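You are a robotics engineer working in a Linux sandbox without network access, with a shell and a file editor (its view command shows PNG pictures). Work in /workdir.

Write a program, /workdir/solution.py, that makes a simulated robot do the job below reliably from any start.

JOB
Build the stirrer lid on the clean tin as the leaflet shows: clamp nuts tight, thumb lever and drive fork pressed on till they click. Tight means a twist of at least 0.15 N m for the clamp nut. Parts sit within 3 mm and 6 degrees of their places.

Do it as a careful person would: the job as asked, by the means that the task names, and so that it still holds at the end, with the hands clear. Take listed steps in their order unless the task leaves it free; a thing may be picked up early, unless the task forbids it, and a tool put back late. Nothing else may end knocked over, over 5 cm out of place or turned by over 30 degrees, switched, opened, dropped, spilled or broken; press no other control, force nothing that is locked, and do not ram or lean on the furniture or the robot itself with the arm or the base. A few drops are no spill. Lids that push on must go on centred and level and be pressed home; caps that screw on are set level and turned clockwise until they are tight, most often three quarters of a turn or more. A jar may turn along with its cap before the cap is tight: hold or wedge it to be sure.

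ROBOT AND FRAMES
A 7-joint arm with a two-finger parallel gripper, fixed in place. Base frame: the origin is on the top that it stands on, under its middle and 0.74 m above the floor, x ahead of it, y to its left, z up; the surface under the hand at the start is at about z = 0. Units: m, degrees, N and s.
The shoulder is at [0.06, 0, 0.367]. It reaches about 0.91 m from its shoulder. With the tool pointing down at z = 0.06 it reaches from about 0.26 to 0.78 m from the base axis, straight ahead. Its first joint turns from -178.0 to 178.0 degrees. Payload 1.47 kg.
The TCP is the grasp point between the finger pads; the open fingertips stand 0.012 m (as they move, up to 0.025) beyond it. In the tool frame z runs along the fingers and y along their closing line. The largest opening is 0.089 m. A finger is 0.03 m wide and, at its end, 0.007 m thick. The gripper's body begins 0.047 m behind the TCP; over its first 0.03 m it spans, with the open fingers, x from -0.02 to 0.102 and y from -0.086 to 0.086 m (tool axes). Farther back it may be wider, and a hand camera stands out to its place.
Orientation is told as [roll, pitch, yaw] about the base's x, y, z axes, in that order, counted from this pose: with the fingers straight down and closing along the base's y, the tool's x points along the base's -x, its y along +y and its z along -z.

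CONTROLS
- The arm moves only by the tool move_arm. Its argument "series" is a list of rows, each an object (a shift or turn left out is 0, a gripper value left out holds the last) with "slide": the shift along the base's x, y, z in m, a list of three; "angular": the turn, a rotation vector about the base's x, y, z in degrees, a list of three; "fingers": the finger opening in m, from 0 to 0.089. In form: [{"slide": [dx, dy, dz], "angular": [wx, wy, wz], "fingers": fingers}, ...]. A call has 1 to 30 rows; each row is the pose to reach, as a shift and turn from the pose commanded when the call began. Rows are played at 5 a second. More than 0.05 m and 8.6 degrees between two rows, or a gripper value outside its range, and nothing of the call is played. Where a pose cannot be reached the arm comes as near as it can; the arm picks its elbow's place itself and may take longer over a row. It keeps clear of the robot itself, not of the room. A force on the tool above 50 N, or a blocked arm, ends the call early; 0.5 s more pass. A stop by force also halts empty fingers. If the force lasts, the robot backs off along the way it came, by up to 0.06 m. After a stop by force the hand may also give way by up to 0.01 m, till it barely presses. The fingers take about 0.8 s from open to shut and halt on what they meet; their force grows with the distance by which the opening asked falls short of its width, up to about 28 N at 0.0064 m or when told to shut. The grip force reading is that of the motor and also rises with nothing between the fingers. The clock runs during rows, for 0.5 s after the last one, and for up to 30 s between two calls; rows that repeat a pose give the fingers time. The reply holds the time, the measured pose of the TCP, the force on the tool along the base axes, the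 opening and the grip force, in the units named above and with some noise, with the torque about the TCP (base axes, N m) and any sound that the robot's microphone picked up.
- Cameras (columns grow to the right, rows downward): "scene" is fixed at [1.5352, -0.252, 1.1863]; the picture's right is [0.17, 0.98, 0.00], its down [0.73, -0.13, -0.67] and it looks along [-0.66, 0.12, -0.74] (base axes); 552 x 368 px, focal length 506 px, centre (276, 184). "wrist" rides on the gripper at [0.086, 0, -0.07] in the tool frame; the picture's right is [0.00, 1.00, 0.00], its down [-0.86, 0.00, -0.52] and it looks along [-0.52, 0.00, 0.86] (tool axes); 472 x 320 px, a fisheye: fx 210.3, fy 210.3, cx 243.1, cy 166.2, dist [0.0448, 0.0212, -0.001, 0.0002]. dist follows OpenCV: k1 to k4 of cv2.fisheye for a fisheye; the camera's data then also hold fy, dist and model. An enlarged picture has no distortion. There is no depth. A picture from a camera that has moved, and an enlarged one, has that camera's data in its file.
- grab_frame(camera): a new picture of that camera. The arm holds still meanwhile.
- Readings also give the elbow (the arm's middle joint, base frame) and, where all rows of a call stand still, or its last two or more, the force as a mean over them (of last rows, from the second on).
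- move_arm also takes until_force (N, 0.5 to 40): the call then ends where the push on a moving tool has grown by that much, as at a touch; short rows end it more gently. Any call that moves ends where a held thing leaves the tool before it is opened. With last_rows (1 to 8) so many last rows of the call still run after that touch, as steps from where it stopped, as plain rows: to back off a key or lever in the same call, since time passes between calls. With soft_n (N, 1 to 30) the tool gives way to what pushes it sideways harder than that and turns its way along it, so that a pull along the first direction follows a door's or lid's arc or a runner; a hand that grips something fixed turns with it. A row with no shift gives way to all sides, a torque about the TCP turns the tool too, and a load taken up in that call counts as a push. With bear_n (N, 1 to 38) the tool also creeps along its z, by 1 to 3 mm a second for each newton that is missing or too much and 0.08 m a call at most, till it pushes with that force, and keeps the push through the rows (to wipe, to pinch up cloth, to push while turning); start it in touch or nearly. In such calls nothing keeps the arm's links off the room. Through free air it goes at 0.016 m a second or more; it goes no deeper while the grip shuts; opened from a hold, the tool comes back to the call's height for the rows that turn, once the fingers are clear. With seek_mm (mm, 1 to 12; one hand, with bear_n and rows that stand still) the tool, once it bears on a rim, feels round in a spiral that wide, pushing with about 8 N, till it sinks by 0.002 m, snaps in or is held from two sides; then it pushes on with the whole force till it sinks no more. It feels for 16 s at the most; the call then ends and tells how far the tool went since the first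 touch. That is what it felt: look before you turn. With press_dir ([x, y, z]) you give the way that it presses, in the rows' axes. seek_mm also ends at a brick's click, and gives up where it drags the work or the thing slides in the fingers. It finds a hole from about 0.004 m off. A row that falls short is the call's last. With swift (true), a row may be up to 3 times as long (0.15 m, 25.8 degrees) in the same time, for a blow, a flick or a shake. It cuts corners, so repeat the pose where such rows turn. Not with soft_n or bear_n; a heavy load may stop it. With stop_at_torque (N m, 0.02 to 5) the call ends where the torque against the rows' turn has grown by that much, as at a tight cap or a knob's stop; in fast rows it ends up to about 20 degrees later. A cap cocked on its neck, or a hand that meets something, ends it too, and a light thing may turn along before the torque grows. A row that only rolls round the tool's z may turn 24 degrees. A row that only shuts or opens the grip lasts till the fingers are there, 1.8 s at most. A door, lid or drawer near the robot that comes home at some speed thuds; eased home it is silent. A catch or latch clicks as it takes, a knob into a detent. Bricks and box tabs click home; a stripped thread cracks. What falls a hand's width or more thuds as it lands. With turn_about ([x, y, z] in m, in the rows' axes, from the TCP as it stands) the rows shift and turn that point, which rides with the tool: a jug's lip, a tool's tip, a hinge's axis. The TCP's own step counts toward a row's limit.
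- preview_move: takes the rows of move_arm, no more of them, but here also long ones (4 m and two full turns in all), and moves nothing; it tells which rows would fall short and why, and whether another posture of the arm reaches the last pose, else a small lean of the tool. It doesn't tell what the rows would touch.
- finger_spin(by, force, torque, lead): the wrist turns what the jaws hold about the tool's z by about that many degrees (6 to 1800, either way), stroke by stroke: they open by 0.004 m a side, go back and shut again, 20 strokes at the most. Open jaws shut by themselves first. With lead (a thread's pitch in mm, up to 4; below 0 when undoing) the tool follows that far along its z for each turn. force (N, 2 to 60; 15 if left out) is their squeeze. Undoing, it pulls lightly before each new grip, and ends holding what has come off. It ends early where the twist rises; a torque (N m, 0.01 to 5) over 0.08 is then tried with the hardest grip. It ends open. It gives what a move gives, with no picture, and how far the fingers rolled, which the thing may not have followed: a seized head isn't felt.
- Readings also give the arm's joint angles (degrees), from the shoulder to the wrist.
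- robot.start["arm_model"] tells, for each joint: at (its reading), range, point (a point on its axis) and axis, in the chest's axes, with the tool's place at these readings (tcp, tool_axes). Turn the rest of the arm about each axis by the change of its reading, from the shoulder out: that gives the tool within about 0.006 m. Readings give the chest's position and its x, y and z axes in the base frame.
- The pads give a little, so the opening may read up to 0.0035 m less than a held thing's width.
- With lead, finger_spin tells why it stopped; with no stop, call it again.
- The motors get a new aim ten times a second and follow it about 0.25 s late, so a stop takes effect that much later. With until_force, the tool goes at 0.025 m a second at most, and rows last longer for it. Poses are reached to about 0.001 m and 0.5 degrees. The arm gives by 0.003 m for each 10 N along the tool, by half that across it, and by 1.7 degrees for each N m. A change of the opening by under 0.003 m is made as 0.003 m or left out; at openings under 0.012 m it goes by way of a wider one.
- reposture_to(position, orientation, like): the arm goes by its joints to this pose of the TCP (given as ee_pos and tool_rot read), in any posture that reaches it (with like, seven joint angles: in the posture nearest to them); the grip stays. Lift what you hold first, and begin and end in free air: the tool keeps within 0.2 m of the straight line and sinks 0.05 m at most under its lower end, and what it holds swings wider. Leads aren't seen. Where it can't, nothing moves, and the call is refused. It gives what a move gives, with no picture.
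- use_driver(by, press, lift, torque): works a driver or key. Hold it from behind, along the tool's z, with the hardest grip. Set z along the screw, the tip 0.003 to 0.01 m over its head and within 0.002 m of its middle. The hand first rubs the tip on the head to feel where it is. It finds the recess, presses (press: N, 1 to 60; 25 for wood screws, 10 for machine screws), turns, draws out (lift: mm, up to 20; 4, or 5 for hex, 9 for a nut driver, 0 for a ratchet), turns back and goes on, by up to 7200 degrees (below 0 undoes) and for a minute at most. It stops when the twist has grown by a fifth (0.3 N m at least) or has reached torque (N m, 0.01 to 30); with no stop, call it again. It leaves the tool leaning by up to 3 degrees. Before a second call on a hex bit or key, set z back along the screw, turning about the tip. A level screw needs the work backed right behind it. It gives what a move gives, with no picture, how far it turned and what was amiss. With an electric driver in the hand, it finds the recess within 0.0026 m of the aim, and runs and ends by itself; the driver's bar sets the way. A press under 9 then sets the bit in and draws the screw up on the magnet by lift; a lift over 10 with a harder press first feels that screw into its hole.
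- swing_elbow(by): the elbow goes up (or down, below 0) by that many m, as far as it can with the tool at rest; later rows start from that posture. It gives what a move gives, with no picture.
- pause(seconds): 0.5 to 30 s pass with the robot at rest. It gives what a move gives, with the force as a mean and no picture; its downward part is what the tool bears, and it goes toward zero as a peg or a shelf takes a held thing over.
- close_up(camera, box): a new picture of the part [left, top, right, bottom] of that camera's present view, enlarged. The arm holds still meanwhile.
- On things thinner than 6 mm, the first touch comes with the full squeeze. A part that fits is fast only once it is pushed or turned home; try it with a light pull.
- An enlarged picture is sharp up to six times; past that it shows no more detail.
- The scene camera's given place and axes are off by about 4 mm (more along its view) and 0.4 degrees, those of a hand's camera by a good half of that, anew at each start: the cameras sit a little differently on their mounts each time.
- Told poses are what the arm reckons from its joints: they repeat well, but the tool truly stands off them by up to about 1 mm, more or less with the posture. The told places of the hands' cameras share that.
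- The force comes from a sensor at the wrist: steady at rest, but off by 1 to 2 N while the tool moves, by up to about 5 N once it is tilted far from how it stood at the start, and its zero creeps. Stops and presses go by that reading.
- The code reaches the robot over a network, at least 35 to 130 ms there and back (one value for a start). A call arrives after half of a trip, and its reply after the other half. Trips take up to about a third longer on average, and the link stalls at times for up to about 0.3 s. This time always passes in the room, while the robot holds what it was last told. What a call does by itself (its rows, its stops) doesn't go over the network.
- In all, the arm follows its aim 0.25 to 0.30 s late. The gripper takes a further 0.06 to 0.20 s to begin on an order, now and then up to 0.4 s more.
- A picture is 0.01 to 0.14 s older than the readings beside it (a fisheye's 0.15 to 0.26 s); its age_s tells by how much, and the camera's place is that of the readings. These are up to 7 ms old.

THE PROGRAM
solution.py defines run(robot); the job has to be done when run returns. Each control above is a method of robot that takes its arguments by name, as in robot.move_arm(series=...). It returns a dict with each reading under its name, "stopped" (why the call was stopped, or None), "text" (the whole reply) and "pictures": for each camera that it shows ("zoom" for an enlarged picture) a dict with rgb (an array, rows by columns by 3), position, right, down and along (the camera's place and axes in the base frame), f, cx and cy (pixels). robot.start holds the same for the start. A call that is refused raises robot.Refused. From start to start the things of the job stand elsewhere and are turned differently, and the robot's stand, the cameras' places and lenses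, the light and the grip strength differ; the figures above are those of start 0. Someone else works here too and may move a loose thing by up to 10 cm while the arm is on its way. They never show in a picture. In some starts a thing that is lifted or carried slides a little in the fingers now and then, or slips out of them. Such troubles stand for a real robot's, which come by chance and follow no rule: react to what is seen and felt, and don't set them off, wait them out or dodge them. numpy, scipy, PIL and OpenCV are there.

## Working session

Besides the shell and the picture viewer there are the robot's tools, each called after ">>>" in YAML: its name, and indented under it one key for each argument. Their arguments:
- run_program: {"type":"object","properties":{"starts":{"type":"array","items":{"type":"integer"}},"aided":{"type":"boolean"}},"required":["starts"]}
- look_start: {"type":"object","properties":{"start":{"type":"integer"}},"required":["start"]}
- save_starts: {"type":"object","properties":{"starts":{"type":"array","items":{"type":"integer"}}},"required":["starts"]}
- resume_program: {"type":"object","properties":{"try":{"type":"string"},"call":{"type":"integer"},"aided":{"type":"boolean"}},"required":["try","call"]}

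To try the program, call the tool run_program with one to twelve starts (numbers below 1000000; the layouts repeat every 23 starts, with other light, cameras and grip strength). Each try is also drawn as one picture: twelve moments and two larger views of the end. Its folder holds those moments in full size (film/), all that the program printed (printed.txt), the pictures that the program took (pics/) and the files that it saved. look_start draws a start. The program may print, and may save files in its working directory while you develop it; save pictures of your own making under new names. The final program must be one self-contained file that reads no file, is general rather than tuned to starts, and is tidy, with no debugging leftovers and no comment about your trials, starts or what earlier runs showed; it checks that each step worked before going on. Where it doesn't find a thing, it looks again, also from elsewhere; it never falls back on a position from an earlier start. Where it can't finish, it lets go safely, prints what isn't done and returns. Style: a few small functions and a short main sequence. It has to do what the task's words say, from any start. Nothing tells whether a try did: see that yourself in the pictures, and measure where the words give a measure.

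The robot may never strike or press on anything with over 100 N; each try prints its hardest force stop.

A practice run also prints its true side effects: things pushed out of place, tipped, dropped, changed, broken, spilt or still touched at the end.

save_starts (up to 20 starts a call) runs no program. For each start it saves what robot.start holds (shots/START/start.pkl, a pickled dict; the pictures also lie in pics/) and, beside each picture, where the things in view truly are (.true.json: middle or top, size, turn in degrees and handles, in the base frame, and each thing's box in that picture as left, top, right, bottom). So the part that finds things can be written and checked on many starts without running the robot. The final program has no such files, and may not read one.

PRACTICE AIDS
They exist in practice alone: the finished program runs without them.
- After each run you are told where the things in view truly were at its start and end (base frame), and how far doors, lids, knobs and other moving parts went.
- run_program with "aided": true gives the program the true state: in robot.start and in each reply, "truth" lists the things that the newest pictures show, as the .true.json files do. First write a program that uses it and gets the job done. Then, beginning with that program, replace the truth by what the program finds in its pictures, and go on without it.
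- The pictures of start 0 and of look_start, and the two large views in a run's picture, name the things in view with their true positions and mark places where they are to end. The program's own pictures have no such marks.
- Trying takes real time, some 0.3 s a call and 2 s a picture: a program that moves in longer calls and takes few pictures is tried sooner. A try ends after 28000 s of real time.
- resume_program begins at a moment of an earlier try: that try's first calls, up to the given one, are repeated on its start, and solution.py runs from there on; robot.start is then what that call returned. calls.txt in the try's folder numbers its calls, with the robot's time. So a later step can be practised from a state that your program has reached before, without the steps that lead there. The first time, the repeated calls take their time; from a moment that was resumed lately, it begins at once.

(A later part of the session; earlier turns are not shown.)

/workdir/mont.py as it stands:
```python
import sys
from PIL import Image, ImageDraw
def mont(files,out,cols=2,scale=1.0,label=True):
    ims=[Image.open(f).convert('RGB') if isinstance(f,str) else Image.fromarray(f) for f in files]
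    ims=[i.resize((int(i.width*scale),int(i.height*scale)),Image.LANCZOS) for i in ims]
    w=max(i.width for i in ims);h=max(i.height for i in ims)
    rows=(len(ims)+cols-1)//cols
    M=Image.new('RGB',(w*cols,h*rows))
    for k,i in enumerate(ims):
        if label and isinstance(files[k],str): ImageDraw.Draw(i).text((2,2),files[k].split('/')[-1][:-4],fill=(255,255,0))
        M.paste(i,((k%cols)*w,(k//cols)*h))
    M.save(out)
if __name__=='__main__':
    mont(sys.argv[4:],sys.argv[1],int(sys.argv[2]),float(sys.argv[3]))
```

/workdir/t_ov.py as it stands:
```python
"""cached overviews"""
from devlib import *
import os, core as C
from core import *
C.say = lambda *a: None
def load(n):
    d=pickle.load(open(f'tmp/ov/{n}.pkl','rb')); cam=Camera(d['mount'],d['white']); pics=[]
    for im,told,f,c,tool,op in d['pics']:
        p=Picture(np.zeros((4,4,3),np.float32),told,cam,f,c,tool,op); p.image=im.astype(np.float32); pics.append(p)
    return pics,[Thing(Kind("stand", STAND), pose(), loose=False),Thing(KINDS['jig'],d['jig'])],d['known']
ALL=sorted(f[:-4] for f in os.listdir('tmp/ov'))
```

View /workdir/runs/053_start20/film.png

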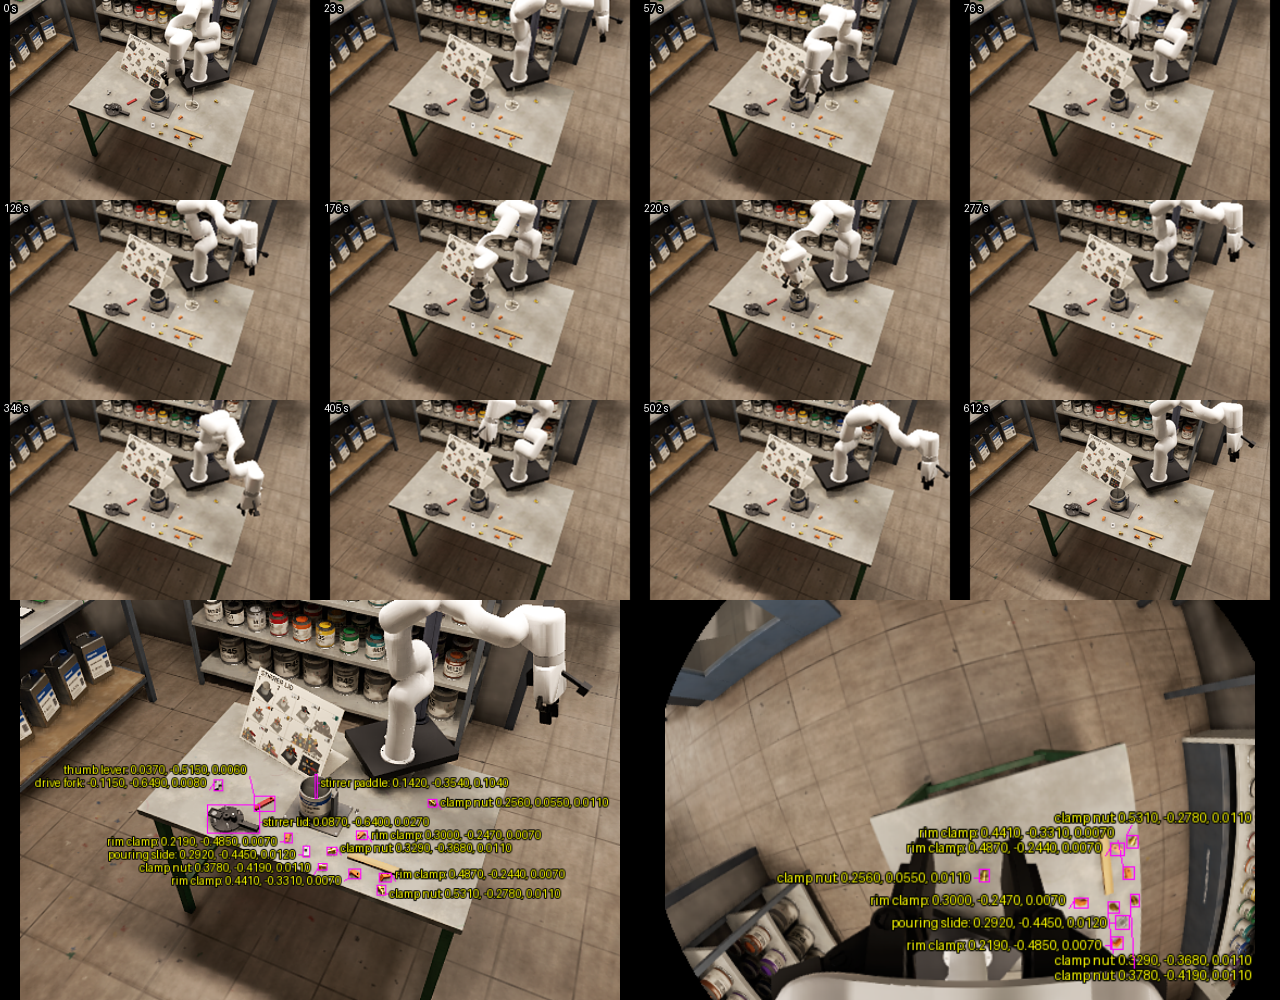

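```bash
cd /workdir && cat src/c_vision.py
```

```text
# ---------------------------------------------------------------- seeing

@dataclass
class Camera:
    """What is learnt about the hand camera: its true pose seen from the told one, and the tint of the table."""
    mount: np.ndarray = field(default_factory=pose)
    white: np.ndarray = field(default_factory=lambda: np.zeros(2, np.float32))


class Picture:
    """A flat picture from the hand camera; its channels are brightness, red over green and green over blue, as logarithms."""

    def __init__(self, logs, told, camera, focal, centre, tool, opening):
        self.told, self.camera, self.focal, self.centre = told, camera, focal, centre
        self.tool, self.opening = tool, opening
        logs = cv2.GaussianBlur(logs, (0, 0), 0.8)
        self.image = np.dstack([logs.mean(2), -np.diff(logs, axis=2)])

    @property
    def pose(self):
        return self.told @ self.camera.mount

    @property
    def eye(self):
        return self.pose[:3, 3]

    def project(self, points):
        seen = carry(inv(self.pose), points)
        return seen[..., :2] / np.maximum(seen[..., 2:], 1) * self.focal + self.centre

    def sample(self, pixels):
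        """The colours at a table of pixels, with the table as white; not a number outside."""
        colours = cv2.remap(self.image, pixels.astype(np.float32), None, cv2.INTER_LINEAR, borderValue=(np.nan,) * 3)
        return colours - np.r_[np.float32(0), self.camera.white]

    def frames(self, points):
        pixels = self.project(points)
        return ((pixels > 3) & (pixels < np.subtract(self.image.shape[1::-1], 4))).all(1)

    def shows(self, points, others):
        """Which points lie in the picture, with neither the fingers nor other things in front."""
        shown, back, eye = self.frames(points), inv(self.tool), self.eye
        shown[shown] = ~finger_shape(round(self.opening) + 2).hides(carry(back, points[shown]), carry(back, eye))
        for other in others:
            near = shown & (norm(np.cross(unit(points - eye), other.middle - eye), axis=1) < other.kind.shape.radius)
            if near.any():
                shown[near] = ~other.hides(points[near], eye)
        return shown

    @lru_cache(1)
    def clues(self, kind, shrink):
        """At a smaller scale: eight maps of how clear an edge lies in each direction, and one of the kind's paint."""
        small = cv2.resize(self.image, None, fx=1 / shrink, fy=1 / shrink, interpolation=cv2.INTER_AREA)
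        small[..., 1:] -= self.camera.white
        dy, dx = (np.nan_to_num(slope, copy=False) for slope in np.gradient(kind.contrast(small), axis=(0, 1)))
        xx, xy, yy = (cv2.GaussianBlur((a * b).sum(2), (0, 0), 0.8) for a, b in [(dx, dx), (dx, dy), (dy, dy)])
        maps = np.repeat(np.float32(kind.paint(small))[None], 9, 0)
        for layer, angle in enumerate(np.arange(8, dtype=np.float32) * np.pi / 4):
            clear = np.maximum((xx - yy) * np.cos(angle) + 2 * xy * np.sin(angle), 0) / (xx + yy + 0.03 ** 2)
            maps[layer] = cv2.GaussianBlur(clear * clear, (0, 0), 0.8)
        maps[:, [0, -1]] = maps[..., [0, -1]] = -1  # the border stands for all that is outside
        return maps

    def find_edges(self, kind, points, tangents, reach):
        """For edge points: the way across each, how far that way an edge is seen, how clear it is, and a pixel's size."""
        across, pixels = unit(np.cross(points - self.eye, tangents)), self.project(points)
        normal, along = (self.project(points + 0.01 * way) - pixels for way in (across, tangents))
        size = 0.01 / (norm(normal, axis=1) + 1e-9)
        reach = max(2, reach / np.median(size))
        steps = np.arange(-2 * round(reach) - 3, 2 * round(reach) + 4) / 2
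        lines = pixels[:, None] + steps[:, None] * unit(normal)[:, None]
        profile = kind.contrast(sum(self.sample(lines + k * unit(along)[:, None]) for k in (-1.5, 0, 1.5)) / 3)
        slope = np.nan_to_num(norm(profile[:, 2:] - profile[:, :-2], axis=2))
        before, here, after, steps = slope[:, :-2], slope[:, 1:-1], slope[:, 2:], steps[2:-2]
        merit = np.sqrt(here) * np.exp(-(steps / reach) ** 2) * (here > after) * (here >= before)
        best = np.arange(len(points)), merit.argmax(1)
        shift = steps[best[1]] + 0.25 * (before - after)[best] / np.minimum((before - 2 * here + after)[best], -1e-9)
        clear = np.clip((here[best] - 0.02) / 0.06, 0, 1) * (merit[best] > 0)
        return across, np.where(clear > 0, shift, 0) * size, clear, size


def seen_edges(thing, picture, others):
    """The thing's edge points and directions, in its own frame, that the picture should show."""
    if not picture.frames(thing.points).any():
        return np.zeros((2, 0, 3))
    points, tangents = thing.kind.shape.edges(carry(inv(thing.pose), picture.eye))
    shown = picture.shows(carry(thing.pose, points), [other for other in others if other is not thing])
    return points[shown], tangents[shown]


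def painted(thing, pictures, others, tolerance=22):
    """How much of the thing's outline is filled with its colour."""
    core, marks = carry(thing.pose, thing.kind.shape.core), [[0.5]]
    for picture in pictures:
        points = core[picture.shows(core, [other for other in others if other is not thing])]
        if len(points):
            marks.append(thing.kind.paint(picture.sample(picture.project(points)[None]), tolerance)[0])
    return np.concatenate(marks).mean()


ON_TABLE = 20, 20, 0.5, 0.2, 0.2, 20
TABLE_AREA = (100, -750, 0), (980, 650, 0)


def fit(thing, pictures, others, reach, spread=ON_TABLE, frame=None, mount_spread=(0,) * 6):
    """Moves the thing till its edges lie on those in the pictures, and scores the match from 0 to 1.

    The spreads tell how far the thing (along and about the frame's axes) and the camera may be from where they are thought."""
    stiffness, camera = 0.1 / (np.r_[spread, mount_spread] + 1e-4) ** 2, pictures[0].camera
    frame = pose(thing.middle) if frame is None else frame
    start, axes, mount, change = inv(frame) @ thing.pose, frame[:3, :3], camera.mount, np.zeros(12)
    for turn, reach in enumerate(np.geomspace(reach, 0.6, 8)):
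        if turn in (0, 4):
            views = [(picture, *seen_edges(thing, picture, others)) for picture in pictures]
            views = [view for view in views if len(view[1]) > 10]
        H, g, marks = np.diag(stiffness), -stiffness * change, []
        for picture, points, tangents in views:
            points, R = carry(thing.pose, points), picture.pose[:3, :3]
            across, shift, clear, size = picture.find_edges(thing.kind, points, tangents @ thing.pose[:3, :3].T, reach)
            J = np.hstack([across @ axes, np.radians(np.cross(points - carry(frame, change[:3]), across)) @ axes,
                           -across @ R, -np.radians(np.cross(points - picture.eye, across)) @ R])
            weight = clear / (1 + (shift / np.maximum(0.5 * reach, size)) ** 2) ** 2 / np.maximum(size / 0.4, 1) ** 2
            weight *= min(1, 30 / len(points))
            H, g = H + J.T @ (J * weight[:, None]), g + J.T @ (weight * shift)
            marks.append(clear * np.exp(-0.5 * (shift / np.maximum(0.35, 0.8 * size)) ** 2))
        change += np.linalg.solve(H, g)
        thing.pose = frame @ pose(change[:3], change[3:6]) @ start
        camera.mount = mount @ pose(change[6:9], change[9:])
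    thing.score = sum(map(np.sum, marks)) / (sum(map(len, marks)) + 0.1 * len(thing.kind.shape.points))
    thing.score *= painted(thing, pictures, others, 70) > 0.2  # in a deep shadow the hue is unsure
    return thing.score


def best_fit(thing, poses, pictures, others, spread, frame=None):
    """A copy of the thing, fitted from whichever of the poses leads to the best match."""
    trials, others = [Thing(thing.kind, T) for T in poses], [other for other in others if other is not thing]
    return max(trials, key=lambda trial: fit(trial, pictures, others, 3, spread, frame))


@lru_cache(None)
def sketch(shape, direction):
    """Some of the edges that are seen from a direction, which is given in whole numbers."""
    points, tangents = shape.edges(shape.middle + unit(np.array(direction) + 0.01) * max(300, 4 * shape.radius))
    some = np.random.default_rng(0).permutation(len(points))[:64]
    return points[some], tangents[some]


def sweep(kind, turns, spots, picture, shrink):
    """For such a thing at some neighbouring spots in each of the turns: the match, and the share that is in the picture."""
    maps, spot, core = picture.clues(kind, shrink), spots.mean(0), kind.shape.core[:16]
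    height, width = maps.shape[1:]
    lens = np.c_[np.eye(3, 2) * picture.focal, np.r_[picture.centre + 0.5, shrink]] / shrink @ inv(picture.pose)[:3]
    shifts, results = np.float32(lens[:, :3] @ (spots - spot).T)[:, None], []
    turns = pose(spot) @ turns
    for T, toward in zip(lens @ turns, unit((inv(turns) @ np.r_[picture.eye, 1])[:, :3] - kind.shape.middle)):
        points, tangents = sketch(kind.shape, tuple(np.round(4 * toward)))
        seen, ahead = carry(T, np.vstack([points, core])), tangents @ T[:, :3].T
        along = ahead * seen[:len(points), 2:] - seen[:len(points)] * ahead[:, 2:]
        layers = np.full((len(seen), 1), 8, np.int32)
        layers[:len(points), 0] = np.round(np.arctan2(along[:, 1], along[:, 0]) / np.pi * 8 + 4) % 8
        x, y, z = shifts + np.float32(seen).T[..., None]
        u, v = (np.clip(a / np.maximum(z, 1), 0, size - 1).astype(np.int32) for a, size in [(x, width), (y, height)])
        edges, paint = np.split(maps.take((layers * height + v) * width + u), [len(points)])
        results.append([np.maximum(edges, 0).mean(0) * np.abs(paint).mean(0) ** 2, (edges >= 0).mean(0)])
    return np.transpose(results, (1, 2, 0))


def promising(kind, points, picture, shrink, window):
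    """Which points have the kind's paint near them and, if it is grey, crossing edges."""
    def near(layer, size):
        return cv2.blur(np.maximum(picture.clues(kind, shrink)[layer], 0), (size, size))

    framed, good = picture.frames(points), near(8, 5) > 0.3
    if kind.hue is None:
        crossing = [np.minimum(near(layer, 2 * window), near(layer + 4, 2 * window)) > 0.018 for layer in range(4)]
        good = np.any(crossing, 0) & (near(8, window) > 0.7)
    u, v = (picture.project(points[framed]) / shrink - 0.5).astype(int).T
    framed[framed] = good[v, u]
    return framed


def guesses(kind, rest, pictures, others, area, count, floor):
    """The likeliest poses of such a thing at rest in an area of the table given by two corners, and how far off they may be.

    With a relief as the floor, it may also lie on top of that."""
    low, high = np.array(area, float) * (1, 1, 0)
    girth = norm(carry(rest, kind.shape.points)[:, :2], axis=1).max()
    step = np.clip(girth / 13, 2, 8)
    spots = np.stack(np.meshgrid(*map(np.arange, low[:2], high[:2], (step, step)), 0), -1).reshape(-1, 3)
    if floor:
        spots = np.vstack([spots, (spots + Z * floor.under(spots, 3)[:, None])[floor.under(spots, 3) > 3]])
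    lift = Z * min(carry(rest, kind.shape.middle)[2], 25)
    yaws = np.arange(0, 360 / (kind.fold if abs(rest[2, 2]) > 0.99 else 1), min(10, 100 * step / girth))
    turns = np.array([turned(Z, yaw) @ rest for yaw in yaws])
    scales = [picture.focal / norm((low + high) / 2 - picture.eye) for picture in pictures]
    shrinks = [max(1, round(step * scale / 2.6)) for scale in scales]
    likely = np.array([promising(kind, spots + lift, picture, shrink, round(girth * scale / shrink))
                       for picture, scale, shrink in zip(pictures, scales, shrinks)])
    spots, likely = spots[likely.any(0)], likely[:, likely.any(0)]
    framed, shown = np.array([(p.frames(spots + lift), p.shows(spots + lift, others)) for p in pictures]).transpose(1, 0, 2)
    keep = (likely & shown).sum(0) > 0.6 * shown.sum(0)
    spots, open_to = spots[keep], (shown | ~framed)[:, keep]
    sums, cells = np.zeros((2, len(spots), len(turns))), np.floor(spots[:, :2] / max(120, 2 * girth)) @ (1000, 1)
    for (picture, shrink, here), cell in itertools.product(zip(pictures, shrinks, open_to), np.unique(cells)):
        group = here & (cells == cell)
        if any(picture.frames(spots[group] + girth * way / 2).any() for way in (X, -X, Y, -Y)):
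            sums[:, group] += sweep(kind, turns, spots[group], picture, shrink)
    scores, best = sums[0] / (sums[1] + 0.4), []
    while len(best) < count and scores.max(initial=0) > 0.02:
        spot, turn = np.unravel_index(scores.argmax(), scores.shape)
        best.append(pose(spots[spot]) @ turns[turn])
        scores[np.ix_(norm(spots - spots[spot], axis=1) < 4 * step, np.cos(np.radians(yaws - yaws[turn])) > 0.8)] = 0
        scores[norm(spots - spots[spot], axis=1) < girth] *= 0.8
    return best, step


def overlap(thing, other):
    """Whether two things would lie in each other."""
    return any(np.mean(a.kind.shape.distance(carry(inv(a.pose) @ b.pose, b.kind.shape.core)) < 0) > 0.1
               for a, b in [(thing, other), (other, thing)])


def surroundings(thing, margin, pictures, others):
    """The colours seen on the level on which the thing lies, a margin away from it."""
    points = thing.points
    ring = np.unique(np.argmax(points[:, :2] @ outline(np.ones(3), 1, 0.1)[0][:, :2].T, 0))
    ring = points[ring] + margin * unit((points[ring] - thing.middle) * (1, 1, 0))
    ring[:, 2] = points[:, 2].min()
    return np.vstack([p.sample(p.project(ring)[None])[0, p.shows(ring, [thing, *others])] for p in pictures])


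def on_table(thing, pictures, others):
    """How far what lies round the thing has the table's grey, and not the colour of the floor."""
    return np.r_[KINDS["jig"].paint(surroundings(thing, 10, pictures, others)), 0.5].mean()


def search(kind, pictures, others, area, count, fallen=False):
    """Up to so many things of a kind in the area, the best matches first. Fallen ones may lie anyhow, and on other things."""
    trials, found = [], []
    floor = Relief([other for other in others if other.kind.name != "leaflet"]) if fallen else None
    for rest in kind.rests if fallen else [kind.rests[kind.usual]]:
        poses, step = guesses(kind, rest, pictures, others, area, 2 + 3 * count, floor)
        for T in poses:
            trials.append(trial := Thing(kind, T))
            fit(trial, pictures, others, 1.3 * step)
            trial.score *= painted(trial, pictures, others) * on_table(trial, pictures, others)
    for thing in sorted(trials, key=lambda trial: -trial.score):
        if len(found) < count and not any(overlap(thing, other) for other in [*found, *others]):
            found.append(thing)
    return found


def blackness(poses, pictures):
    """For poses of the leaflet: how much darker its black panel would be than the paper round it."""
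    frames, (rim, outward) = poses @ BLACK_PANEL[0], outline(BLACK_PANEL[1], 0, 14)
    steps = []
    for picture in pictures:
        inner, outer = (picture.sample(picture.project(carry(frames, rim + margin * outward)))[..., 0] for margin in (-9, 9))
        facing = np.sum(frames[:, :3, 2] * unit(picture.eye - frames[:, :3, 3]), 1) > 0.2
        steps.append(np.where(facing[:, None], np.clip(outer - inner, -1, 1), np.nan))
    return np.nansum(steps, (0, 2)) / (np.isfinite(steps).sum((0, 2)) + 10)


def search_leaflet(pictures, others):
    """The leaflet, if it is seen. Its panels look alike, so each guess is slid along the page till the black one fits."""
    def slid(T):
        return (T @ slides)[blackness(T @ slides, pictures).argmax()]

    kind, slides = KINDS["leaflet"], np.array([pose(X * shift) for shift in range(-240, 241, 6)])
    poses = np.array([kind.rests[0], *map(slid, guesses(kind, kind.rests[0], pictures, others, TABLE_AREA, 120, None)[0])])
    trials = [Thing(kind, T) for T in poses[np.argsort(-blackness(poses, pictures))[:8]]]
    for trial in trials:
        fit(trial, pictures, others, 10)
        trial.pose = slid(trial.pose)
        fit(trial, pictures, others, 8)
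        trial.score *= blackness(trial.pose[None], pictures)[0]
    return [trial for trial in [max(trials, key=lambda trial: trial.score)] if trial.score > 0.12]
```

```bash
cd /workdir && ls shots | sort -n | tr '\n' ' '; ls runs | tr '\n' ' '; cat runs/053_start20/pics/000_scene.json; grep -n "TABLE_AREA\|LOOKOUTS\|lookout\|bench.table\|self.table" src/*.py; cat src/e_plan.py
```

```text
0 1 2 3 4 5 6 7 8 9 10 11 12 13 14 15 16 17 002_start0 003_start2 004_start2 005_start1 005_start6 006_start1 006_start6 007_start10 008_start0 008_start1 008_start10 008_start11 008_start2 008_start3 008_start4 008_start5 008_start6 008_start7 008_start8 008_start9 009_start10 020_start10 021_start10 022_start0 022_start1 022_start2 023_start0 023_start2 023_start3 023_start4 023_start5 023_start6 024_start7 025_start1 025_start10 025_start11 025_start23 025_start25 025_start26 025_start27 025_start28 025_start29 025_start7 025_start8 025_start9 026_start1 026_start25 026_start26 026_start28 026_start7 026_start9 027_start25 028_start25 029_start9 030_start9 031_start1 031_start25 031_start26 031_start30 031_start31 031_start9 032_start31 033_start25 034_start25 035_start26 036_start26 037_start46 037_start47 037_start50 037_start51 037_start52 037_start56 038_start47 039_start47 040_start47 041_start47 042_start47 043_start12 043_start13 043_start14 043_start15 043_start16 043_start17 044_start13 044_start14 044_start16 046_start13 047_start13 048_start14 049_start14 050_start35 050_start36 050_start37 050_start38 050_start39 050_start40 051_start39 052_start39 053_start101 053_start18 053_start19 053_start20 053_start21 053_start22 {"position": [1.3688, -0.802, 1.4751], "right": [0.3587, 0.9335, 0.0], "down": [0.6818, -0.2619, -0.6831], "along": [-0.6376, 0.245, -0.7303], "f": 505.5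, "cx": 276.0, "cy": 184.0, "age_s": 0.048}src/c_vision.py:104:TABLE_AREA = (100, -750, 0), (980, 650, 0)
src/c_vision.py:272:    poses = np.array([kind.rests[0], *map(slid, guesses(kind, kind.rests[0], pictures, others, TABLE_AREA, 120, None)[0])])
src/f_bench.py:23:        self.table = None  # an outline that surely lies on the table
src/f_bench.py:137:    def lookout(self, reach, height, azimuth):
src/f_bench.py:141:        """Pictures of the whole table, from those of the lookouts to which the arm finds a way."""
src/f_bench.py:145:                self.travel(self.lookout(reach, height, azimuth))
src/f_bench.py:150:        """Looks for the jig from one row of lookouts after another; tells it and the pictures that show it."""
src/f_bench.py:152:        for pictures in filter(None, itertools.starmap(self.overview, LOOKOUTS)):
src/f_bench.py:154:            for jig in search(KINDS["jig"], pictures, self.things, TABLE_AREA, 1):
src/f_bench.py:164:        self.swing(self.model.postures(self.lookout(460, 530, np.degrees(np.arctan2(y, x))))[0][0])
src/f_bench.py:167:        views = filter(None, itertools.chain([pictures], itertools.starmap(self.overview, LOOKOUTS[1:])))
src/f_bench.py:170:            found = search(kind, pictures, self.things, TABLE_AREA, kind.count)
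src/f_bench.py:175:        self.table = cv2.convexHull(np.float32([thing.middle[:2] for thing in self.things[1:]]))
src/f_bench.py:209:        for pictures in filter(None, itertools.starmap(self.overview, LOOKOUTS * 2)):
src/f_bench.py:210:            for guess in search(kind, pictures, self.things, TABLE_AREA, 3, fallen=True):
src/f_bench.py:217:LOOKOUTS = [(460, 530, (56, 28, 0, -28, -56)), (600, 450, (45, 22, 0, -22, -45)), (330, 450, (70, 35, 0, -35, -70))]
src/g_job.py:106:    move = drag_move(bench.model, bench.table, bench.things, thing)
src/g_job.py:118:    ends, costs = stations(free_spots(bench.model, bench.table, relief, thing), relief, thing.kind.shape, thing.kind.rests)
src/g_job.py:198:        plans = [(next_move(bench.model, bench.table, bench.things, thing, goals, (poses, widths, costs), fitting, tries), thing)
src/g_job.py:499:        bench.travel(bench.lookout(*LOOKOUTS[0][:2], 28))


# ---------------------------------------------------------------- planning

@lru_cache(64)
def height_patch(shape, flat_pose):
    """The first cell of a patch of mm cells that covers a shape, and the shape's height over each."""
    T = np.reshape(flat_pose, (4, 4))
    points = carry(T, shape.points)
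    low, high = np.floor(points.min(0)).astype(int) - 2, np.ceil(points.max(0)).astype(int) + 2
    tops = np.stack(np.meshgrid(*map(np.arange, low[:2] + 0.5, high[:2]), high[2], indexing="ij"), -1)
    starts, ends = (carry(inv(T), tops.reshape(-1, 3) - Z * drop) for drop in (0, high[2] - low[2]))
    return low[:2], np.maximum(high[2] - shape.free_way(starts, ends), 0).reshape(tops.shape[:2])


class Relief:
    """The heights of things over the table in mm cells. The hand comes and goes from above, so it only has to stay over these."""
    CORNER, SIZE = np.array([-300, -1000]), np.array([1600, 2000])

    def __init__(self, things):
        self.heights, self.grown = np.zeros(self.SIZE, np.float32), {}
        for thing in things:
            first, patch = height_patch(thing.kind.shape, tuple(thing.pose.flat))
            (x, y), (nx, ny) = first - self.CORNER, patch.shape
            self.heights[x:x + nx, y:y + ny] = np.maximum(self.heights[x:x + nx, y:y + ny], patch)

    def under(self, points, margin):
        """The greatest height within the margin of each point."""
        if margin not in self.grown:
            form = cv2.MORPH_ELLIPSE if margin < 10 else cv2.MORPH_RECT
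            self.grown[margin] = cv2.dilate(self.heights, cv2.getStructuringElement(form, (2 * margin + 1,) * 2))
        x, y = np.moveaxis(np.clip(points[..., :2] - self.CORNER, 0, self.SIZE - 1).astype(int), -1, 0)
        return self.grown[margin][x, y]

    def room(self, points, margin):
        """How far the lowest of the points is over all that lies within the margin of it."""
        return (points[..., 2] - self.under(points, margin)).min(-1)


COMPASS = [carry(turned(Z, angle), X) for angle in range(0, 360, 10)]
GAP = 4  # the room left between a thing and each open pad
FINGER_SKIN = np.vstack([finger_shape(2 * GAP).skin(9), Shape(*finger_shape(2 * GAP).blocks[:8], step=2.5).points])
FINGER_SKIN = FINGER_SKIN[(np.arange(len(FINGER_SKIN)) % 3 == 0) | (FINGER_SKIN[:, 2] > 0)]
FINGER_SWAY = np.sign(FINGER_SKIN[:, 1:2]) * np.where(np.abs(FINGER_SKIN[:, 1:2]) > 41, 0.75, 1)  # the outer links move less
PALM_SKIN = PALM.skin(11)
BOWL = unit(np.array([way for way in itertools.product(range(-2, 3), range(-2, 3), range(-2, 1)) if np.abs(way).max() == 2]))
PALM_PROFILE = cv2.convexHull(np.float32(PALM_SKIN[:, ::2].copy()))[:, 0]


def finger_points(tools, widths):
    """Points on the fingers at each tool pose, open round things of these widths."""
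    widths = np.reshape(widths, (-1, 1, 1))
    spread = FINGER_SWAY * widths / 2 * tools[:, None, :3, 1]
    return carry(tools, FINGER_SKIN) + spread + (fingertip(widths) - fingertip(2 * GAP)) * tools[:, None, :3, 2]


def hand_room(relief, tools, widths, margin=14):
    """How far the hand stays over all that is near it."""
    return np.minimum(relief.room(finger_points(tools, widths), margin), relief.room(carry(tools, PALM_SKIN), margin))


def arm_room(model, relief, joints, radius=55):
    """How far forearm and wrist, taken as a chain of balls, stay over things in these postures."""
    _, points, axes = model.forward(joints)
    centres = [points[:, 5] - back * axes[:, 4] for back in range(0, 360, 45)] + [points[:, 5] + side * axes[:, 5] for side in (-35, 35)]
    return relief.room(np.stack([points[:, 3], *centres])[:, :, None] + radius * BOWL, 14).min(0)


def rough_cost(model, tools, widths):
    """What speaks against tool poses before any things are thought of: the table, the tilt, the reach and the wrist's twist."""
    x, z, out = tools[:, :3, 0], tools[:, :3, 2], tools[:, :3, 3] - model.shoulder
    tips = tools[:, 2, 3] + fingertip(widths) * z[:, 2] - 16 * np.abs(x[:, 2])
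    palm = tools[:, 2, 3] + (tools[:, 2, :3:2] @ PALM_PROFILE.T).min(1)
    tilt = np.degrees(np.arccos(np.clip(-z[:, 2], -1, 1)))
    twist = np.sum(unit(x * (1, 1, 0)) * unit(out * (1, 1, 0)), 1)
    wrist = norm(out - 265 * z, axis=1)
    cost = (tilt / 45) ** 2 + 0.2 * (1 - twist) + 0.5 * np.maximum(3.5 - tips, 0) + (np.maximum(wrist - 620, 0) / 60) ** 2
    return np.where((tips > 1.8) & (palm > 6) & (tilt < 92) & (np.abs(tools[:, 2, 1]) < 0.05) & (wrist < 730), cost, np.inf)


def close_cost(model, relief, tools, widths, known):
    """What more speaks against tool poses: nearness to things, and whether the arm gets there and up again."""
    fingers = finger_points(tools, widths)
    cost = np.where(relief.room(fingers, 1) > 1.2, 1.5 * (relief.room(fingers, 2) < 1.5) + 0.5 * (relief.room(fingers, 3) < 1.7), np.inf)
    free = np.flatnonzero(np.isfinite(cost))
    cost[free[relief.room(carry(tools[free], PALM_SKIN), 7) < 6]] = np.inf
    free = np.flatnonzero(np.isfinite(cost))
    keys = [np.round(T[:3] * (20, 20, 20, 0.1)).astype(int).tobytes() for T in tools[free]]  # like poses are solved once
    fresh = {key: index for key, index in zip(keys, free) if key not in known}
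    if fresh:
        low, width = tools[list(fresh.values())], widths[list(fresh.values())]
        high = low.copy()
        high[:, 2, 3] += np.maximum(60, 45 - hand_room(relief, low, width))
        joints, reached = model.postures(np.vstack([low, high]))
        strain = (joints[:, 6] / 3) ** 6 + (np.minimum(joints[:, 5] + 0.7, 0) / 0.45) ** 2
        strain[~reached | (arm_room(model, relief, joints) < 0)] = np.inf
        bend = joints[:, 5].reshape(2, -1)
        known.update(zip(fresh, strain.reshape(2, -1).sum(0) + 5 * ((bend.min(0) < STRAIGHT) & (bend.max(0) > -STRAIGHT))))
    cost[free] += [known[key] for key in keys]
    return cost


def grasps_for(pinches):
    """Tool poses in a thing's frame for these pinches, with their widths and with costs for a scant hold."""
    poses, widths, costs = [], [], []
    offsets = np.array([(x, 0, depth) for x in range(-12, 13, 3) for depth in (-1, 0, 1, 2, 3, 4, 5, 6.5, 8, 10, 12, 15, 18)])
    for (axis, width, face, cost), sign, angle in itertools.product(pinches, (1, -1), np.arange(0, 360, 6.5)):
        y = sign * axis
        z = carry(turned(y, (angle + 182) % 364 - 182), unit(np.cross(np.cross(y, -Z if abs(y[2]) < 0.9 else X), y)))
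        R = np.c_[np.cross(y, z), y, z]
        on_pad = ((face - face.mean(0)) @ R)[None] + offsets[:, None] * (1, 1, -1)
        held = np.clip(np.minimum(np.minimum(16 - np.abs(on_pad[..., 0]), -on_pad[..., 2]), 38 + on_pad[..., 2]) / 1.5, 0, 1).mean(1)
        good = held > 0.36
        T = np.tile(np.eye(4), (good.sum(), 1, 1))
        T[:, :3, :3], T[:, :3, 3] = R, face.mean(0) - (offsets[good] * (1, 1, -1) + Z * fingertip(width)) @ R.T
        poses.append(T)
        widths.append(np.full(len(T), width))
        costs.append((cost + 4 * (1 - held) ** 2 + (offsets[:, 0] / 16) ** 2 + offsets[:, 2] / 100)[good])
    return tuple(map(np.concatenate, (poses, widths, costs)))


@lru_cache(None)
def grasps_of(kind):
    return grasps_for(kind.pinches)


Move = namedtuple("Move", "cost grasp width end")


def best_move(model, reliefs, grasps, start, ends, end_costs):
    """The best grasp with which a thing can be taken at its pose and left at one of the ends."""
    poses, widths, costs = grasps
    first = costs + rough_cost(model, start @ poses, widths)
    poses, widths, first = (a[np.isfinite(first)] for a in (poses, widths, first))
    second = np.array([np.float32(cost + rough_cost(model, end @ poses, widths)) for end, cost in zip(ends, end_costs)])
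    second = second.reshape(len(ends), len(poses)).T
    first_known, second_known, postures = np.zeros(first.shape, bool), np.zeros(second.shape, bool), ({}, {})
    for _ in range(150 if second.size else 0):
        total = first + second.min(1)
        top = np.argsort(total)[:min(400, np.isfinite(total).sum())]
        if not len(top):
            break
        if not first_known[top[0]]:
            fresh = top[~first_known[top]]
            first[fresh] += close_cost(model, reliefs[0], start @ poses[fresh], widths[fresh], postures[0])
            first_known[fresh] = True
            continue
        if second_known[top[0], end := second[top[0]].argmin()]:
            return Move(total[top[0]], poses[top[0]], widths[top[0]], ends[end])
        top = top[first_known[top]]
        total = np.where(second_known[top], np.inf, first[top, None] + second[top])
        g, e = np.unravel_index(np.argsort(total, None)[:min(500, np.isfinite(total).sum())], total.shape)
        second[top[g], e] += close_cost(model, reliefs[1], ends[e] @ poses[top[g]], widths[top[g]], postures[1])
        second_known[top[g], e] = True
    return None


def free_spots(model, table, relief, thing):
    """A few roomy spots within easy reach and inside the table's known outline, with a cost for each."""
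    size = min(thing.kind.shape.radius, 60)
    spots = np.array([(x, y, 0) for x in range(0, 800, 20) for y in range(-700, 700, 20)
                      if cv2.pointPolygonTest(table, (x, y), True) > size / 2], float).reshape(-1, 3)
    room = cv2.distanceTransform(np.uint8(relief.heights == 0), cv2.DIST_L2, 3)[tuple((spots[:, :2] - relief.CORNER).astype(int).T)]
    reach = norm((spots - model.shoulder)[:, :2], axis=1)
    costs = (np.maximum(60 + size - room, 0) / 30) ** 2 + ((reach - 480) / 160) ** 2 + norm(spots - thing.middle, axis=1) / 600
    costs += relief.under(spots, 65) > 60
    costs[(room < size + 12) | (reach > 680)] = np.inf
    best = []
    while len(best) < 8 and np.isfinite(costs).any():
        best.append((spots[costs.argmin()], costs.min()))
        costs[norm(spots - best[-1][0], axis=1) < 60] = np.inf
    return best


def stations(spots, relief, shape, rests):
    """The poses in which a thing can be left on the spots, and their costs; earlier rests cost less."""
    choices = list(itertools.product(spots, range(0, 360, 20), enumerate(rests)))
    poses = np.reshape([pose(spot, Z * yaw) @ rest for (spot, _), yaw, (_, rest) in choices], (-1, 4, 4))
    clear = relief.under(carry(poses, shape.points), 8).max(1) == 0
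    return poses[clear], np.array([cost + 4 * rank for (_, cost), _, (rank, _) in choices])[clear]


def next_move(model, table, things, thing, goals, grasps, fitting, tries):
    """The move that brings the thing to one of the goals with one of the fitting grasps or, failing that, nearer to that.

    Nearer is an earlier rest on the table, or the same rest in a place and turn from which one can go on. A thing that
    has fallen over is let go a little above the table, so that the fingers fit under it, and maybe on the tip."""
    kind, reliefs = thing.kind, (Relief(things), Relief([other for other in things if other is not thing]))
    spots = free_spots(model, table, reliefs[1], thing)
    own = np.argmin([norm(rest[2, :3] - thing.pose[2, :3]) for rest in kind.rests])
    targets = [(tuple(a[fitting] for a in grasps), goals, np.zeros(len(goals)))]
    rests, drops = (kind.leans + kind.rests[:own], (3, 12, 22)) if own > kind.usual else (kind.rests[:own], [0])
    rests = [rest for rest in rests if rest[2, :3] @ thing.pose[2, :3] < 0.9]
    for (rank, rest), drop in itertools.product(enumerate(rests), drops):
        ends, costs = stations(spots, reliefs[1], kind.shape, [rest])
        targets.append((grasps, raised(ends, drop), costs + 1 + 3 * rank + drop / 4))
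    moves = []
    for choice, ends, costs in targets:
        moves += filter(None, [best_move(model, reliefs, choice, thing.pose, ends, costs)])
        if moves and moves[-1].cost < 3:
            return moves[-1]
    ends, prices = stations(spots, reliefs[1], kind.shape, [kind.rests[own]])
    costs = prices + np.random.default_rng(tries).uniform(0, 3, len(ends)) + (25 if own > kind.usual else 11)
    costs += 8 * (norm(ends[:, :3, 3] - thing.pose[:3, 3], axis=1) < 30)
    for (choice, aims, further), price in itertools.product(targets, np.unique(prices)[:3]):
        here = np.flatnonzero(prices == price)
        if len(aims) and (back := best_move(model, reliefs[1:] * 2, choice, aims[further.argmin()], ends[here], prices[here])):
            index = np.abs(ends - back.end).sum((1, 2)).argmin()
            costs[index] = min(costs[index], 2 + back.cost + further.min() + 3 * tries)
    moves += filter(None, [best_move(model, reliefs, grasps, thing.pose, ends, costs)])
    return min(moves, key=lambda move: move.cost, default=None)


def drag_move(model, table, things, thing):
    """A pinch from any side with which the thing can be pulled along the table toward a free spot."""
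    reliefs, back, pinches = (Relief(things), Relief([other for other in things if other is not thing])), inv(thing.pose), []
    spots = free_spots(model, table, reliefs[1], thing)
    for way in COMPASS[:18]:
        along = (thing.points - thing.middle) @ way
        if np.ptp(along) < 80:
            pinches += flats(back[:3, :3] @ way, np.ptp(along), carry(back, thing.middle + way * (along.min() + along.max()) / 2), (3, 3, 3))
    shifts = [50 * way for way in COMPASS if all(reliefs[1].under(thing.points + gone * way, 1).max() < 3 for gone in (10, 30, 50))]
    if not (pinches and spots and shifts):
        return None
    costs = [min(norm(thing.middle + shift - spot) / 10 for spot, _ in spots) for shift in shifts]
    return best_move(model, reliefs, grasps_for(pinches), thing.pose, np.array([pose(shift) @ thing.pose for shift in shifts]), costs)
```

>>> save_starts:
  starts: [18,19,20,21,22]

```text
shots/18: start.pkl, pics/000_scene.true.json, pics/000_wrist.true.json
shots/19: start.pkl, pics/000_scene.true.json, pics/000_wrist.true.json
shots/20: start.pkl, pics/000_scene.true.json, pics/000_wrist.true.json
shots/21: start.pkl, pics/000_scene.true.json, pics/000_wrist.true.json
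shots/22: start.pkl, pics/000_scene.true.json, pics/000_wrist.true.json
```

```bash
cd /workdir && ls shots/17 shots/17/pics; python3 -c "
import json
d=json.load(open('shots/17/pics/000_scene.true.json'));print(d if not isinstance(d,list) else d[:3], len(d))"; cat tmp/surv.py; cat t_survey.py; cat devlib.py | head -80
```

```text
shots/17:
pics
start.pkl

shots/17/pics:
000_scene.json
000_scene.png
000_scene.true.json
000_wrist.json
000_wrist.png
000_wrist.true.json
{'time_s': 0.0, 'things': [{'name': 'stirrer paddle', 'centre': [0.393, -0.176, 0.092], 'size': [0.098, 0.098, 0.183], 'yaw': -34.0, 'tilt': 0, 'foot_top_z': [0.0, 0.183], 'box': [202, 115, 229, 171]}, {'name': 'stirrer lid', 'centre': [0.84, -0.312, 0.027], 'size': [0.197, 0.116, 0.053], 'yaw': -45.0, 'tilt': 0, 'foot_top_z': [0.0, 0.053], 'box': [158, 250, 217, 313]}, {'name': 'shaft seal', 'centre': [0.773, -0.166, 0.007], 'size': [0.02, 0.019, 0.014], 'yaw': 9.0, 'tilt': 0, 'foot_top_z': [0.0, 0.014], 'box': [236, 248, 243, 257]}, {'name': 'rim clamp', 'centre': [0.446, -0.042, 0.007], 'size': [0.031, 0.016, 0.024], 'yaw': -163.0, 'tilt': 26, 'foot_top_z': [-0.011, 0.024], 'box': [256, 158, 266, 169]}, {'name': 'rim clamp', 'centre': [0.456, 0.05, 0.007], 'size': [0.031, 0.016, 0.024], 'yaw': 83.0, 'tilt': 26, 'foot_top_z': [-0.011, 0.024], 'box': [284, 156, 296, 165]}, {'name': 'rim clamp', 'centre': [0.516, 0.181, 0.007], 'size': [0.031, 0.016, 0.024], 'yaw': -165.0, 'tilt': 26, 'foot_top_z': [-0.011, 0.024], 'box': [330, 163, 340, 174]}, {'name': 'rim clamp', 'centre': [0.419, 0.125, 0.007], 'size': [0.031, 0.016, 0.024], 'yaw': -56.0, 'tilt': 26, 'foot_top_z': [-0.011, 0.024], 'box': [304, 146, 315, 156]}, {'name': 'pouring slide', 'centre': [0.484, -0.224, 0.012], 'size': [0.042, 0.025, 0.024], 'yaw':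 67.0, 'tilt': 0, 'foot_top_z': [0.0, 0.024], 'box': [198, 176, 213, 186]}, {'name': 'lever spring', 'centre': [0.535, 0.127, 0.009], 'size': [0.014, 0.014, 0.018], 'yaw': 140.0, 'tilt': 0, 'foot_top_z': [0.0, 0.018]}, {'name': 'clamp nut', 'centre': [0.412, 0.272, 0.011], 'size': [0.022, 0.022, 0.028], 'yaw': 3.0, 'tilt': 90, 'foot_top_z': [0.0, 0.022], 'box': [348, 138, 356, 147]}, {'name': 'clamp nut', 'centre': [0.681, -0.079, 0.011], 'size': [0.022, 0.022, 0.028], 'yaw': -68.0, 'tilt': 90, 'foot_top_z': [0.0, 0.022], 'box': [259, 216, 270, 225]}, {'name': 'clamp nut', 'centre': [0.606, 0.003, 0.011], 'size': [0.022, 0.022, 0.028], 'yaw': -17.0, 'tilt': 90, 'foot_top_z': [0.0, 0.022], 'box': [283, 192, 291, 202]}, {'name': 'clamp nut', 'centre': [0.214, -0.036, 0.011], 'size': [0.022, 0.022, 0.028], 'yaw': -49.0, 'tilt': 90, 'foot_top_z': [0.0, 0.022], 'box': [246, 113, 255, 122]}, {'name': 'thumb lever', 'centre': [0.678, -0.369, 0.006], 'size': [0.082, 0.018, 0.012], 'yaw': -16.0, 'tilt': 0, 'foot_top_z': [0.0, 0.012], 'box': [155, 225, 168, 251]}, {'name': 'drive fork', 'centre': [0.727, -0.459, 0.008], 'size': [0.048, 0.017, 0.03], 'yaw': 50.0, 'tilt': 100, 'foot_top_z': [-0.003, 0.019], 'box': [118, 251, 137, 266]}, {'name': 'leaflet', 'centre': [0.499, -0.491, 0.133], 'size': [0.42, 0.193, 0.265], 'yaw': 143.0, 'tilt': 0, 'foot_top_z': [0.0, 0.265], 'box': [19, 84, 181, 263]}]} 2
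import sys; sys.path.insert(0,'/workdir')
from t_ov import *
TR=pickle.load(open('tmp/leaf_ok.pkl','rb'))
for n in ALL[int(sys.argv[1])::2]:
    pics,things,known=load(n); t0=time.time(); s=int(n.split('start')[1])%23
    things+=search_leaflet(pics,things)
    for kind in list(KINDS.values())[2:]: things+=search(kind,pics,things,TABLE_AREA,kind.count)
    tr=[(a.replace('rest','clamp rest'),c) for a,c,y in truth(s)]; out=[]
    for t in things[2:]:
        cs=[c for a,c in tr if a==t.kind.name]
        if t.kind.name=='leaflet': cs=[Thing(t.kind,TR[n]).middle]
        e=min([norm((c-t.middle)[:2]) for c in cs],default=-1)
        out.append(f'{t.kind.name.split()[-1][:3]}{t.score*100:.0f}'+('' if 0<=e<9 else '?' if e<0 else f'!{e:.0f}'))
    print(n,f'{time.time()-t0:.0f}s',len(things),*out,flush=True)
"""rebuilds the overview of a run from its saved close-ups: t_survey.py run_dir state_dir"""
from devlib import *
import os, core as C
from core import *
from PIL import Image
C.say = lambda *a: None
def overview(d, start, n=5):
    files = iter(sorted(glob.glob(d + '/pics/*_zoom.png'), key=lambda f: int(os.path.basename(f).split('_')[0])))
    class R:
        def close_up(s, **k):
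            f = next(files); j = json.load(open(f[:-3] + 'json')); j['rgb'] = np.array(Image.open(f))[..., :3]; return {'pictures': {'zoom': j}}
    R.start = start; b = Bench(R()); pics = []
    for _ in range(n):
        p = b.arm.photo((-0.62, -0.92), (0.62, 0.42), 770); p.tool = p.told @ inv(CAMERA); pics.append(p)
    return b, pics
def survey(b, pics):
    b.overview = lambda *a: pics
    jig, pics = b.find_jig(); b.things.append(jig)
    for kind in list(KINDS.values())[1:]:
        b.things += search(kind, pics, b.things, TABLE_AREA, kind.count)
if __name__ == '__main__':
    b, pics = overview(sys.argv[1], pickle.load(open(sys.argv[2] + '/st0.pkl', 'rb'))['start']); survey(b, pics)
    for t in b.things[1:]: print(t.kind.name, round(float(t.score), 2), r1(t.middle), round(yaw(t.pose)))
    cv2.imwrite('tmp/a.png', np.hstack([draw(p, b.things, 0.45) for p in pics[1:4]])[..., ::-1])
import pickle,json,glob,time,sys
import numpy as np
from mont import mont
def rgb(logim,g=.8): return (255*np.clip((np.exp(np.nan_to_num(logim.astype(np.float32)))-12)/255,0,1)**g).astype(np.uint8)
NAMES={'stirrer paddle':'paddle','stirrer lid':'lid','shaft seal':'seal','rim clamp':'clamp','pouring slide':'slide','lever spring':'spring','clamp nut':'nut','thumb lever':'lever','drive fork':'fork','clamp rest':'rest','leaflet':'leaflet'}
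def truth(s):
    L=[]
    for f in sorted(glob.glob(f'/workdir/shots/{s}/pics/*.true.json')):
        for t in json.load(open(f))['things']:
            if not any(t['centre']==u['centre'] for u in L): L.append(t)
    return [(NAMES.get(t['name'],t['name']),np.array(t['centre'])*1000,t['yaw']) for t in L]
import cv2
def load_over(s):
    import core
    mount=core.Camera()
    return [core.Picture(a[0].astype(np.float32),a[1],mount,*a[3:]) for a in pickle.load(open(f'/workdir/runs/008_start{s}/over.pkl','rb'))]
def draw(p,things,k=1,g=.8,col=(0,255,0)):
    import core
    im=cv2.resize(rgb(logs(p),g),None,fx=k,fy=k,interpolation=cv2.INTER_CUBIC)
    for t in things:
        P,_=core.seen_edges(t,p,things)
        for u in (p.project(core.carry(t.pose,P))+.5)*k-.5: cv2.circle(im,tuple(np.round(u*16).astype(int)),10,col,-1,cv2.LINE_AA,4)
    return im
def yaw(T): return np.degrees(np.arctan2(T[1,0],T[0,0]))

def logs(p):
    m,a,b=np.moveaxis(p.image,-1,0);G=m-(a-b)/3
    return np.dstack([G+a,G,G-b])
def unpack(im):
    if not isinstance(im,bytes): return im.astype(np.float32)
    a=cv2.imdecode(np.frombuffer(im,np.uint8),1).astype(np.float32);a[a==0]=np.nan
    return a/np.float32(63.5)+np.float32((2,-2,-2))
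def load_fit(path):
    import core
    im,told,mount,white,focal,centre,tool,opening,name,T0,T1,oth=pickle.load(open(path,'rb'))
    p=core.Picture(np.zeros((4,4,3),np.float32),told,core.Camera(mount,white),focal,centre,tool,opening);p.image=unpack(im)
    return p,core.Thing(core.KINDS[name],T1),T0,[core.Thing(core.KINDS[n],T) for n,T in oth]
def show(paths,out='/workdir/tmp/a.png',size=520,cols=3,edges=True,g=.65):
    import core
    ims=[]
    for f in paths:
        p,t,T0,oth=load_fit(f);k=size/max(p.image.shape[:2])
        im=cv2.resize(rgb(logs(p),g),None,fx=k,fy=k,interpolation=cv2.INTER_AREA if k<1 else cv2.INTER_CUBIC)
        if edges:
            P,_=core.seen_edges(t,p,oth)
            for u in (p.project(core.carry(t.pose,P))+.5)*k-.5: cv2.circle(im,tuple(np.round(u*16).astype(int)),10,(0,255,0),-1,cv2.LINE_AA,4)
        c=np.zeros((size,size,3),np.uint8);c[:im.shape[0],:im.shape[1]]=im[:size,:size];cv2.putText(c,f.split('/')[-1][:-4],(4,14),0,.5,(255,255,0));ims.append(c)
    while len(ims)%cols:ims.append(ims[0]*0)
    cv2.imwrite(out,np.vstack([np.hstack(ims[i:i+cols]) for i in range(0,len(ims),cols)])[...,::-1])

def offline(path,joints=None):
    import core
    d=pickle.load(open(path,'rb'))
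    class R: start=d['start']
    b=core.Bench(R);b.things+=[core.Thing(core.KINDS[n],*a) for n,*a in d['things']];b.table=d['table']
    if joints is not None:
        b.arm.joints=joints;b.arm.pose=b.arm.aim=b.model.forward(joints[None])[0][0]
    return b
def r1(v): return np.round(np.array(v, float), 1).tolist()
```

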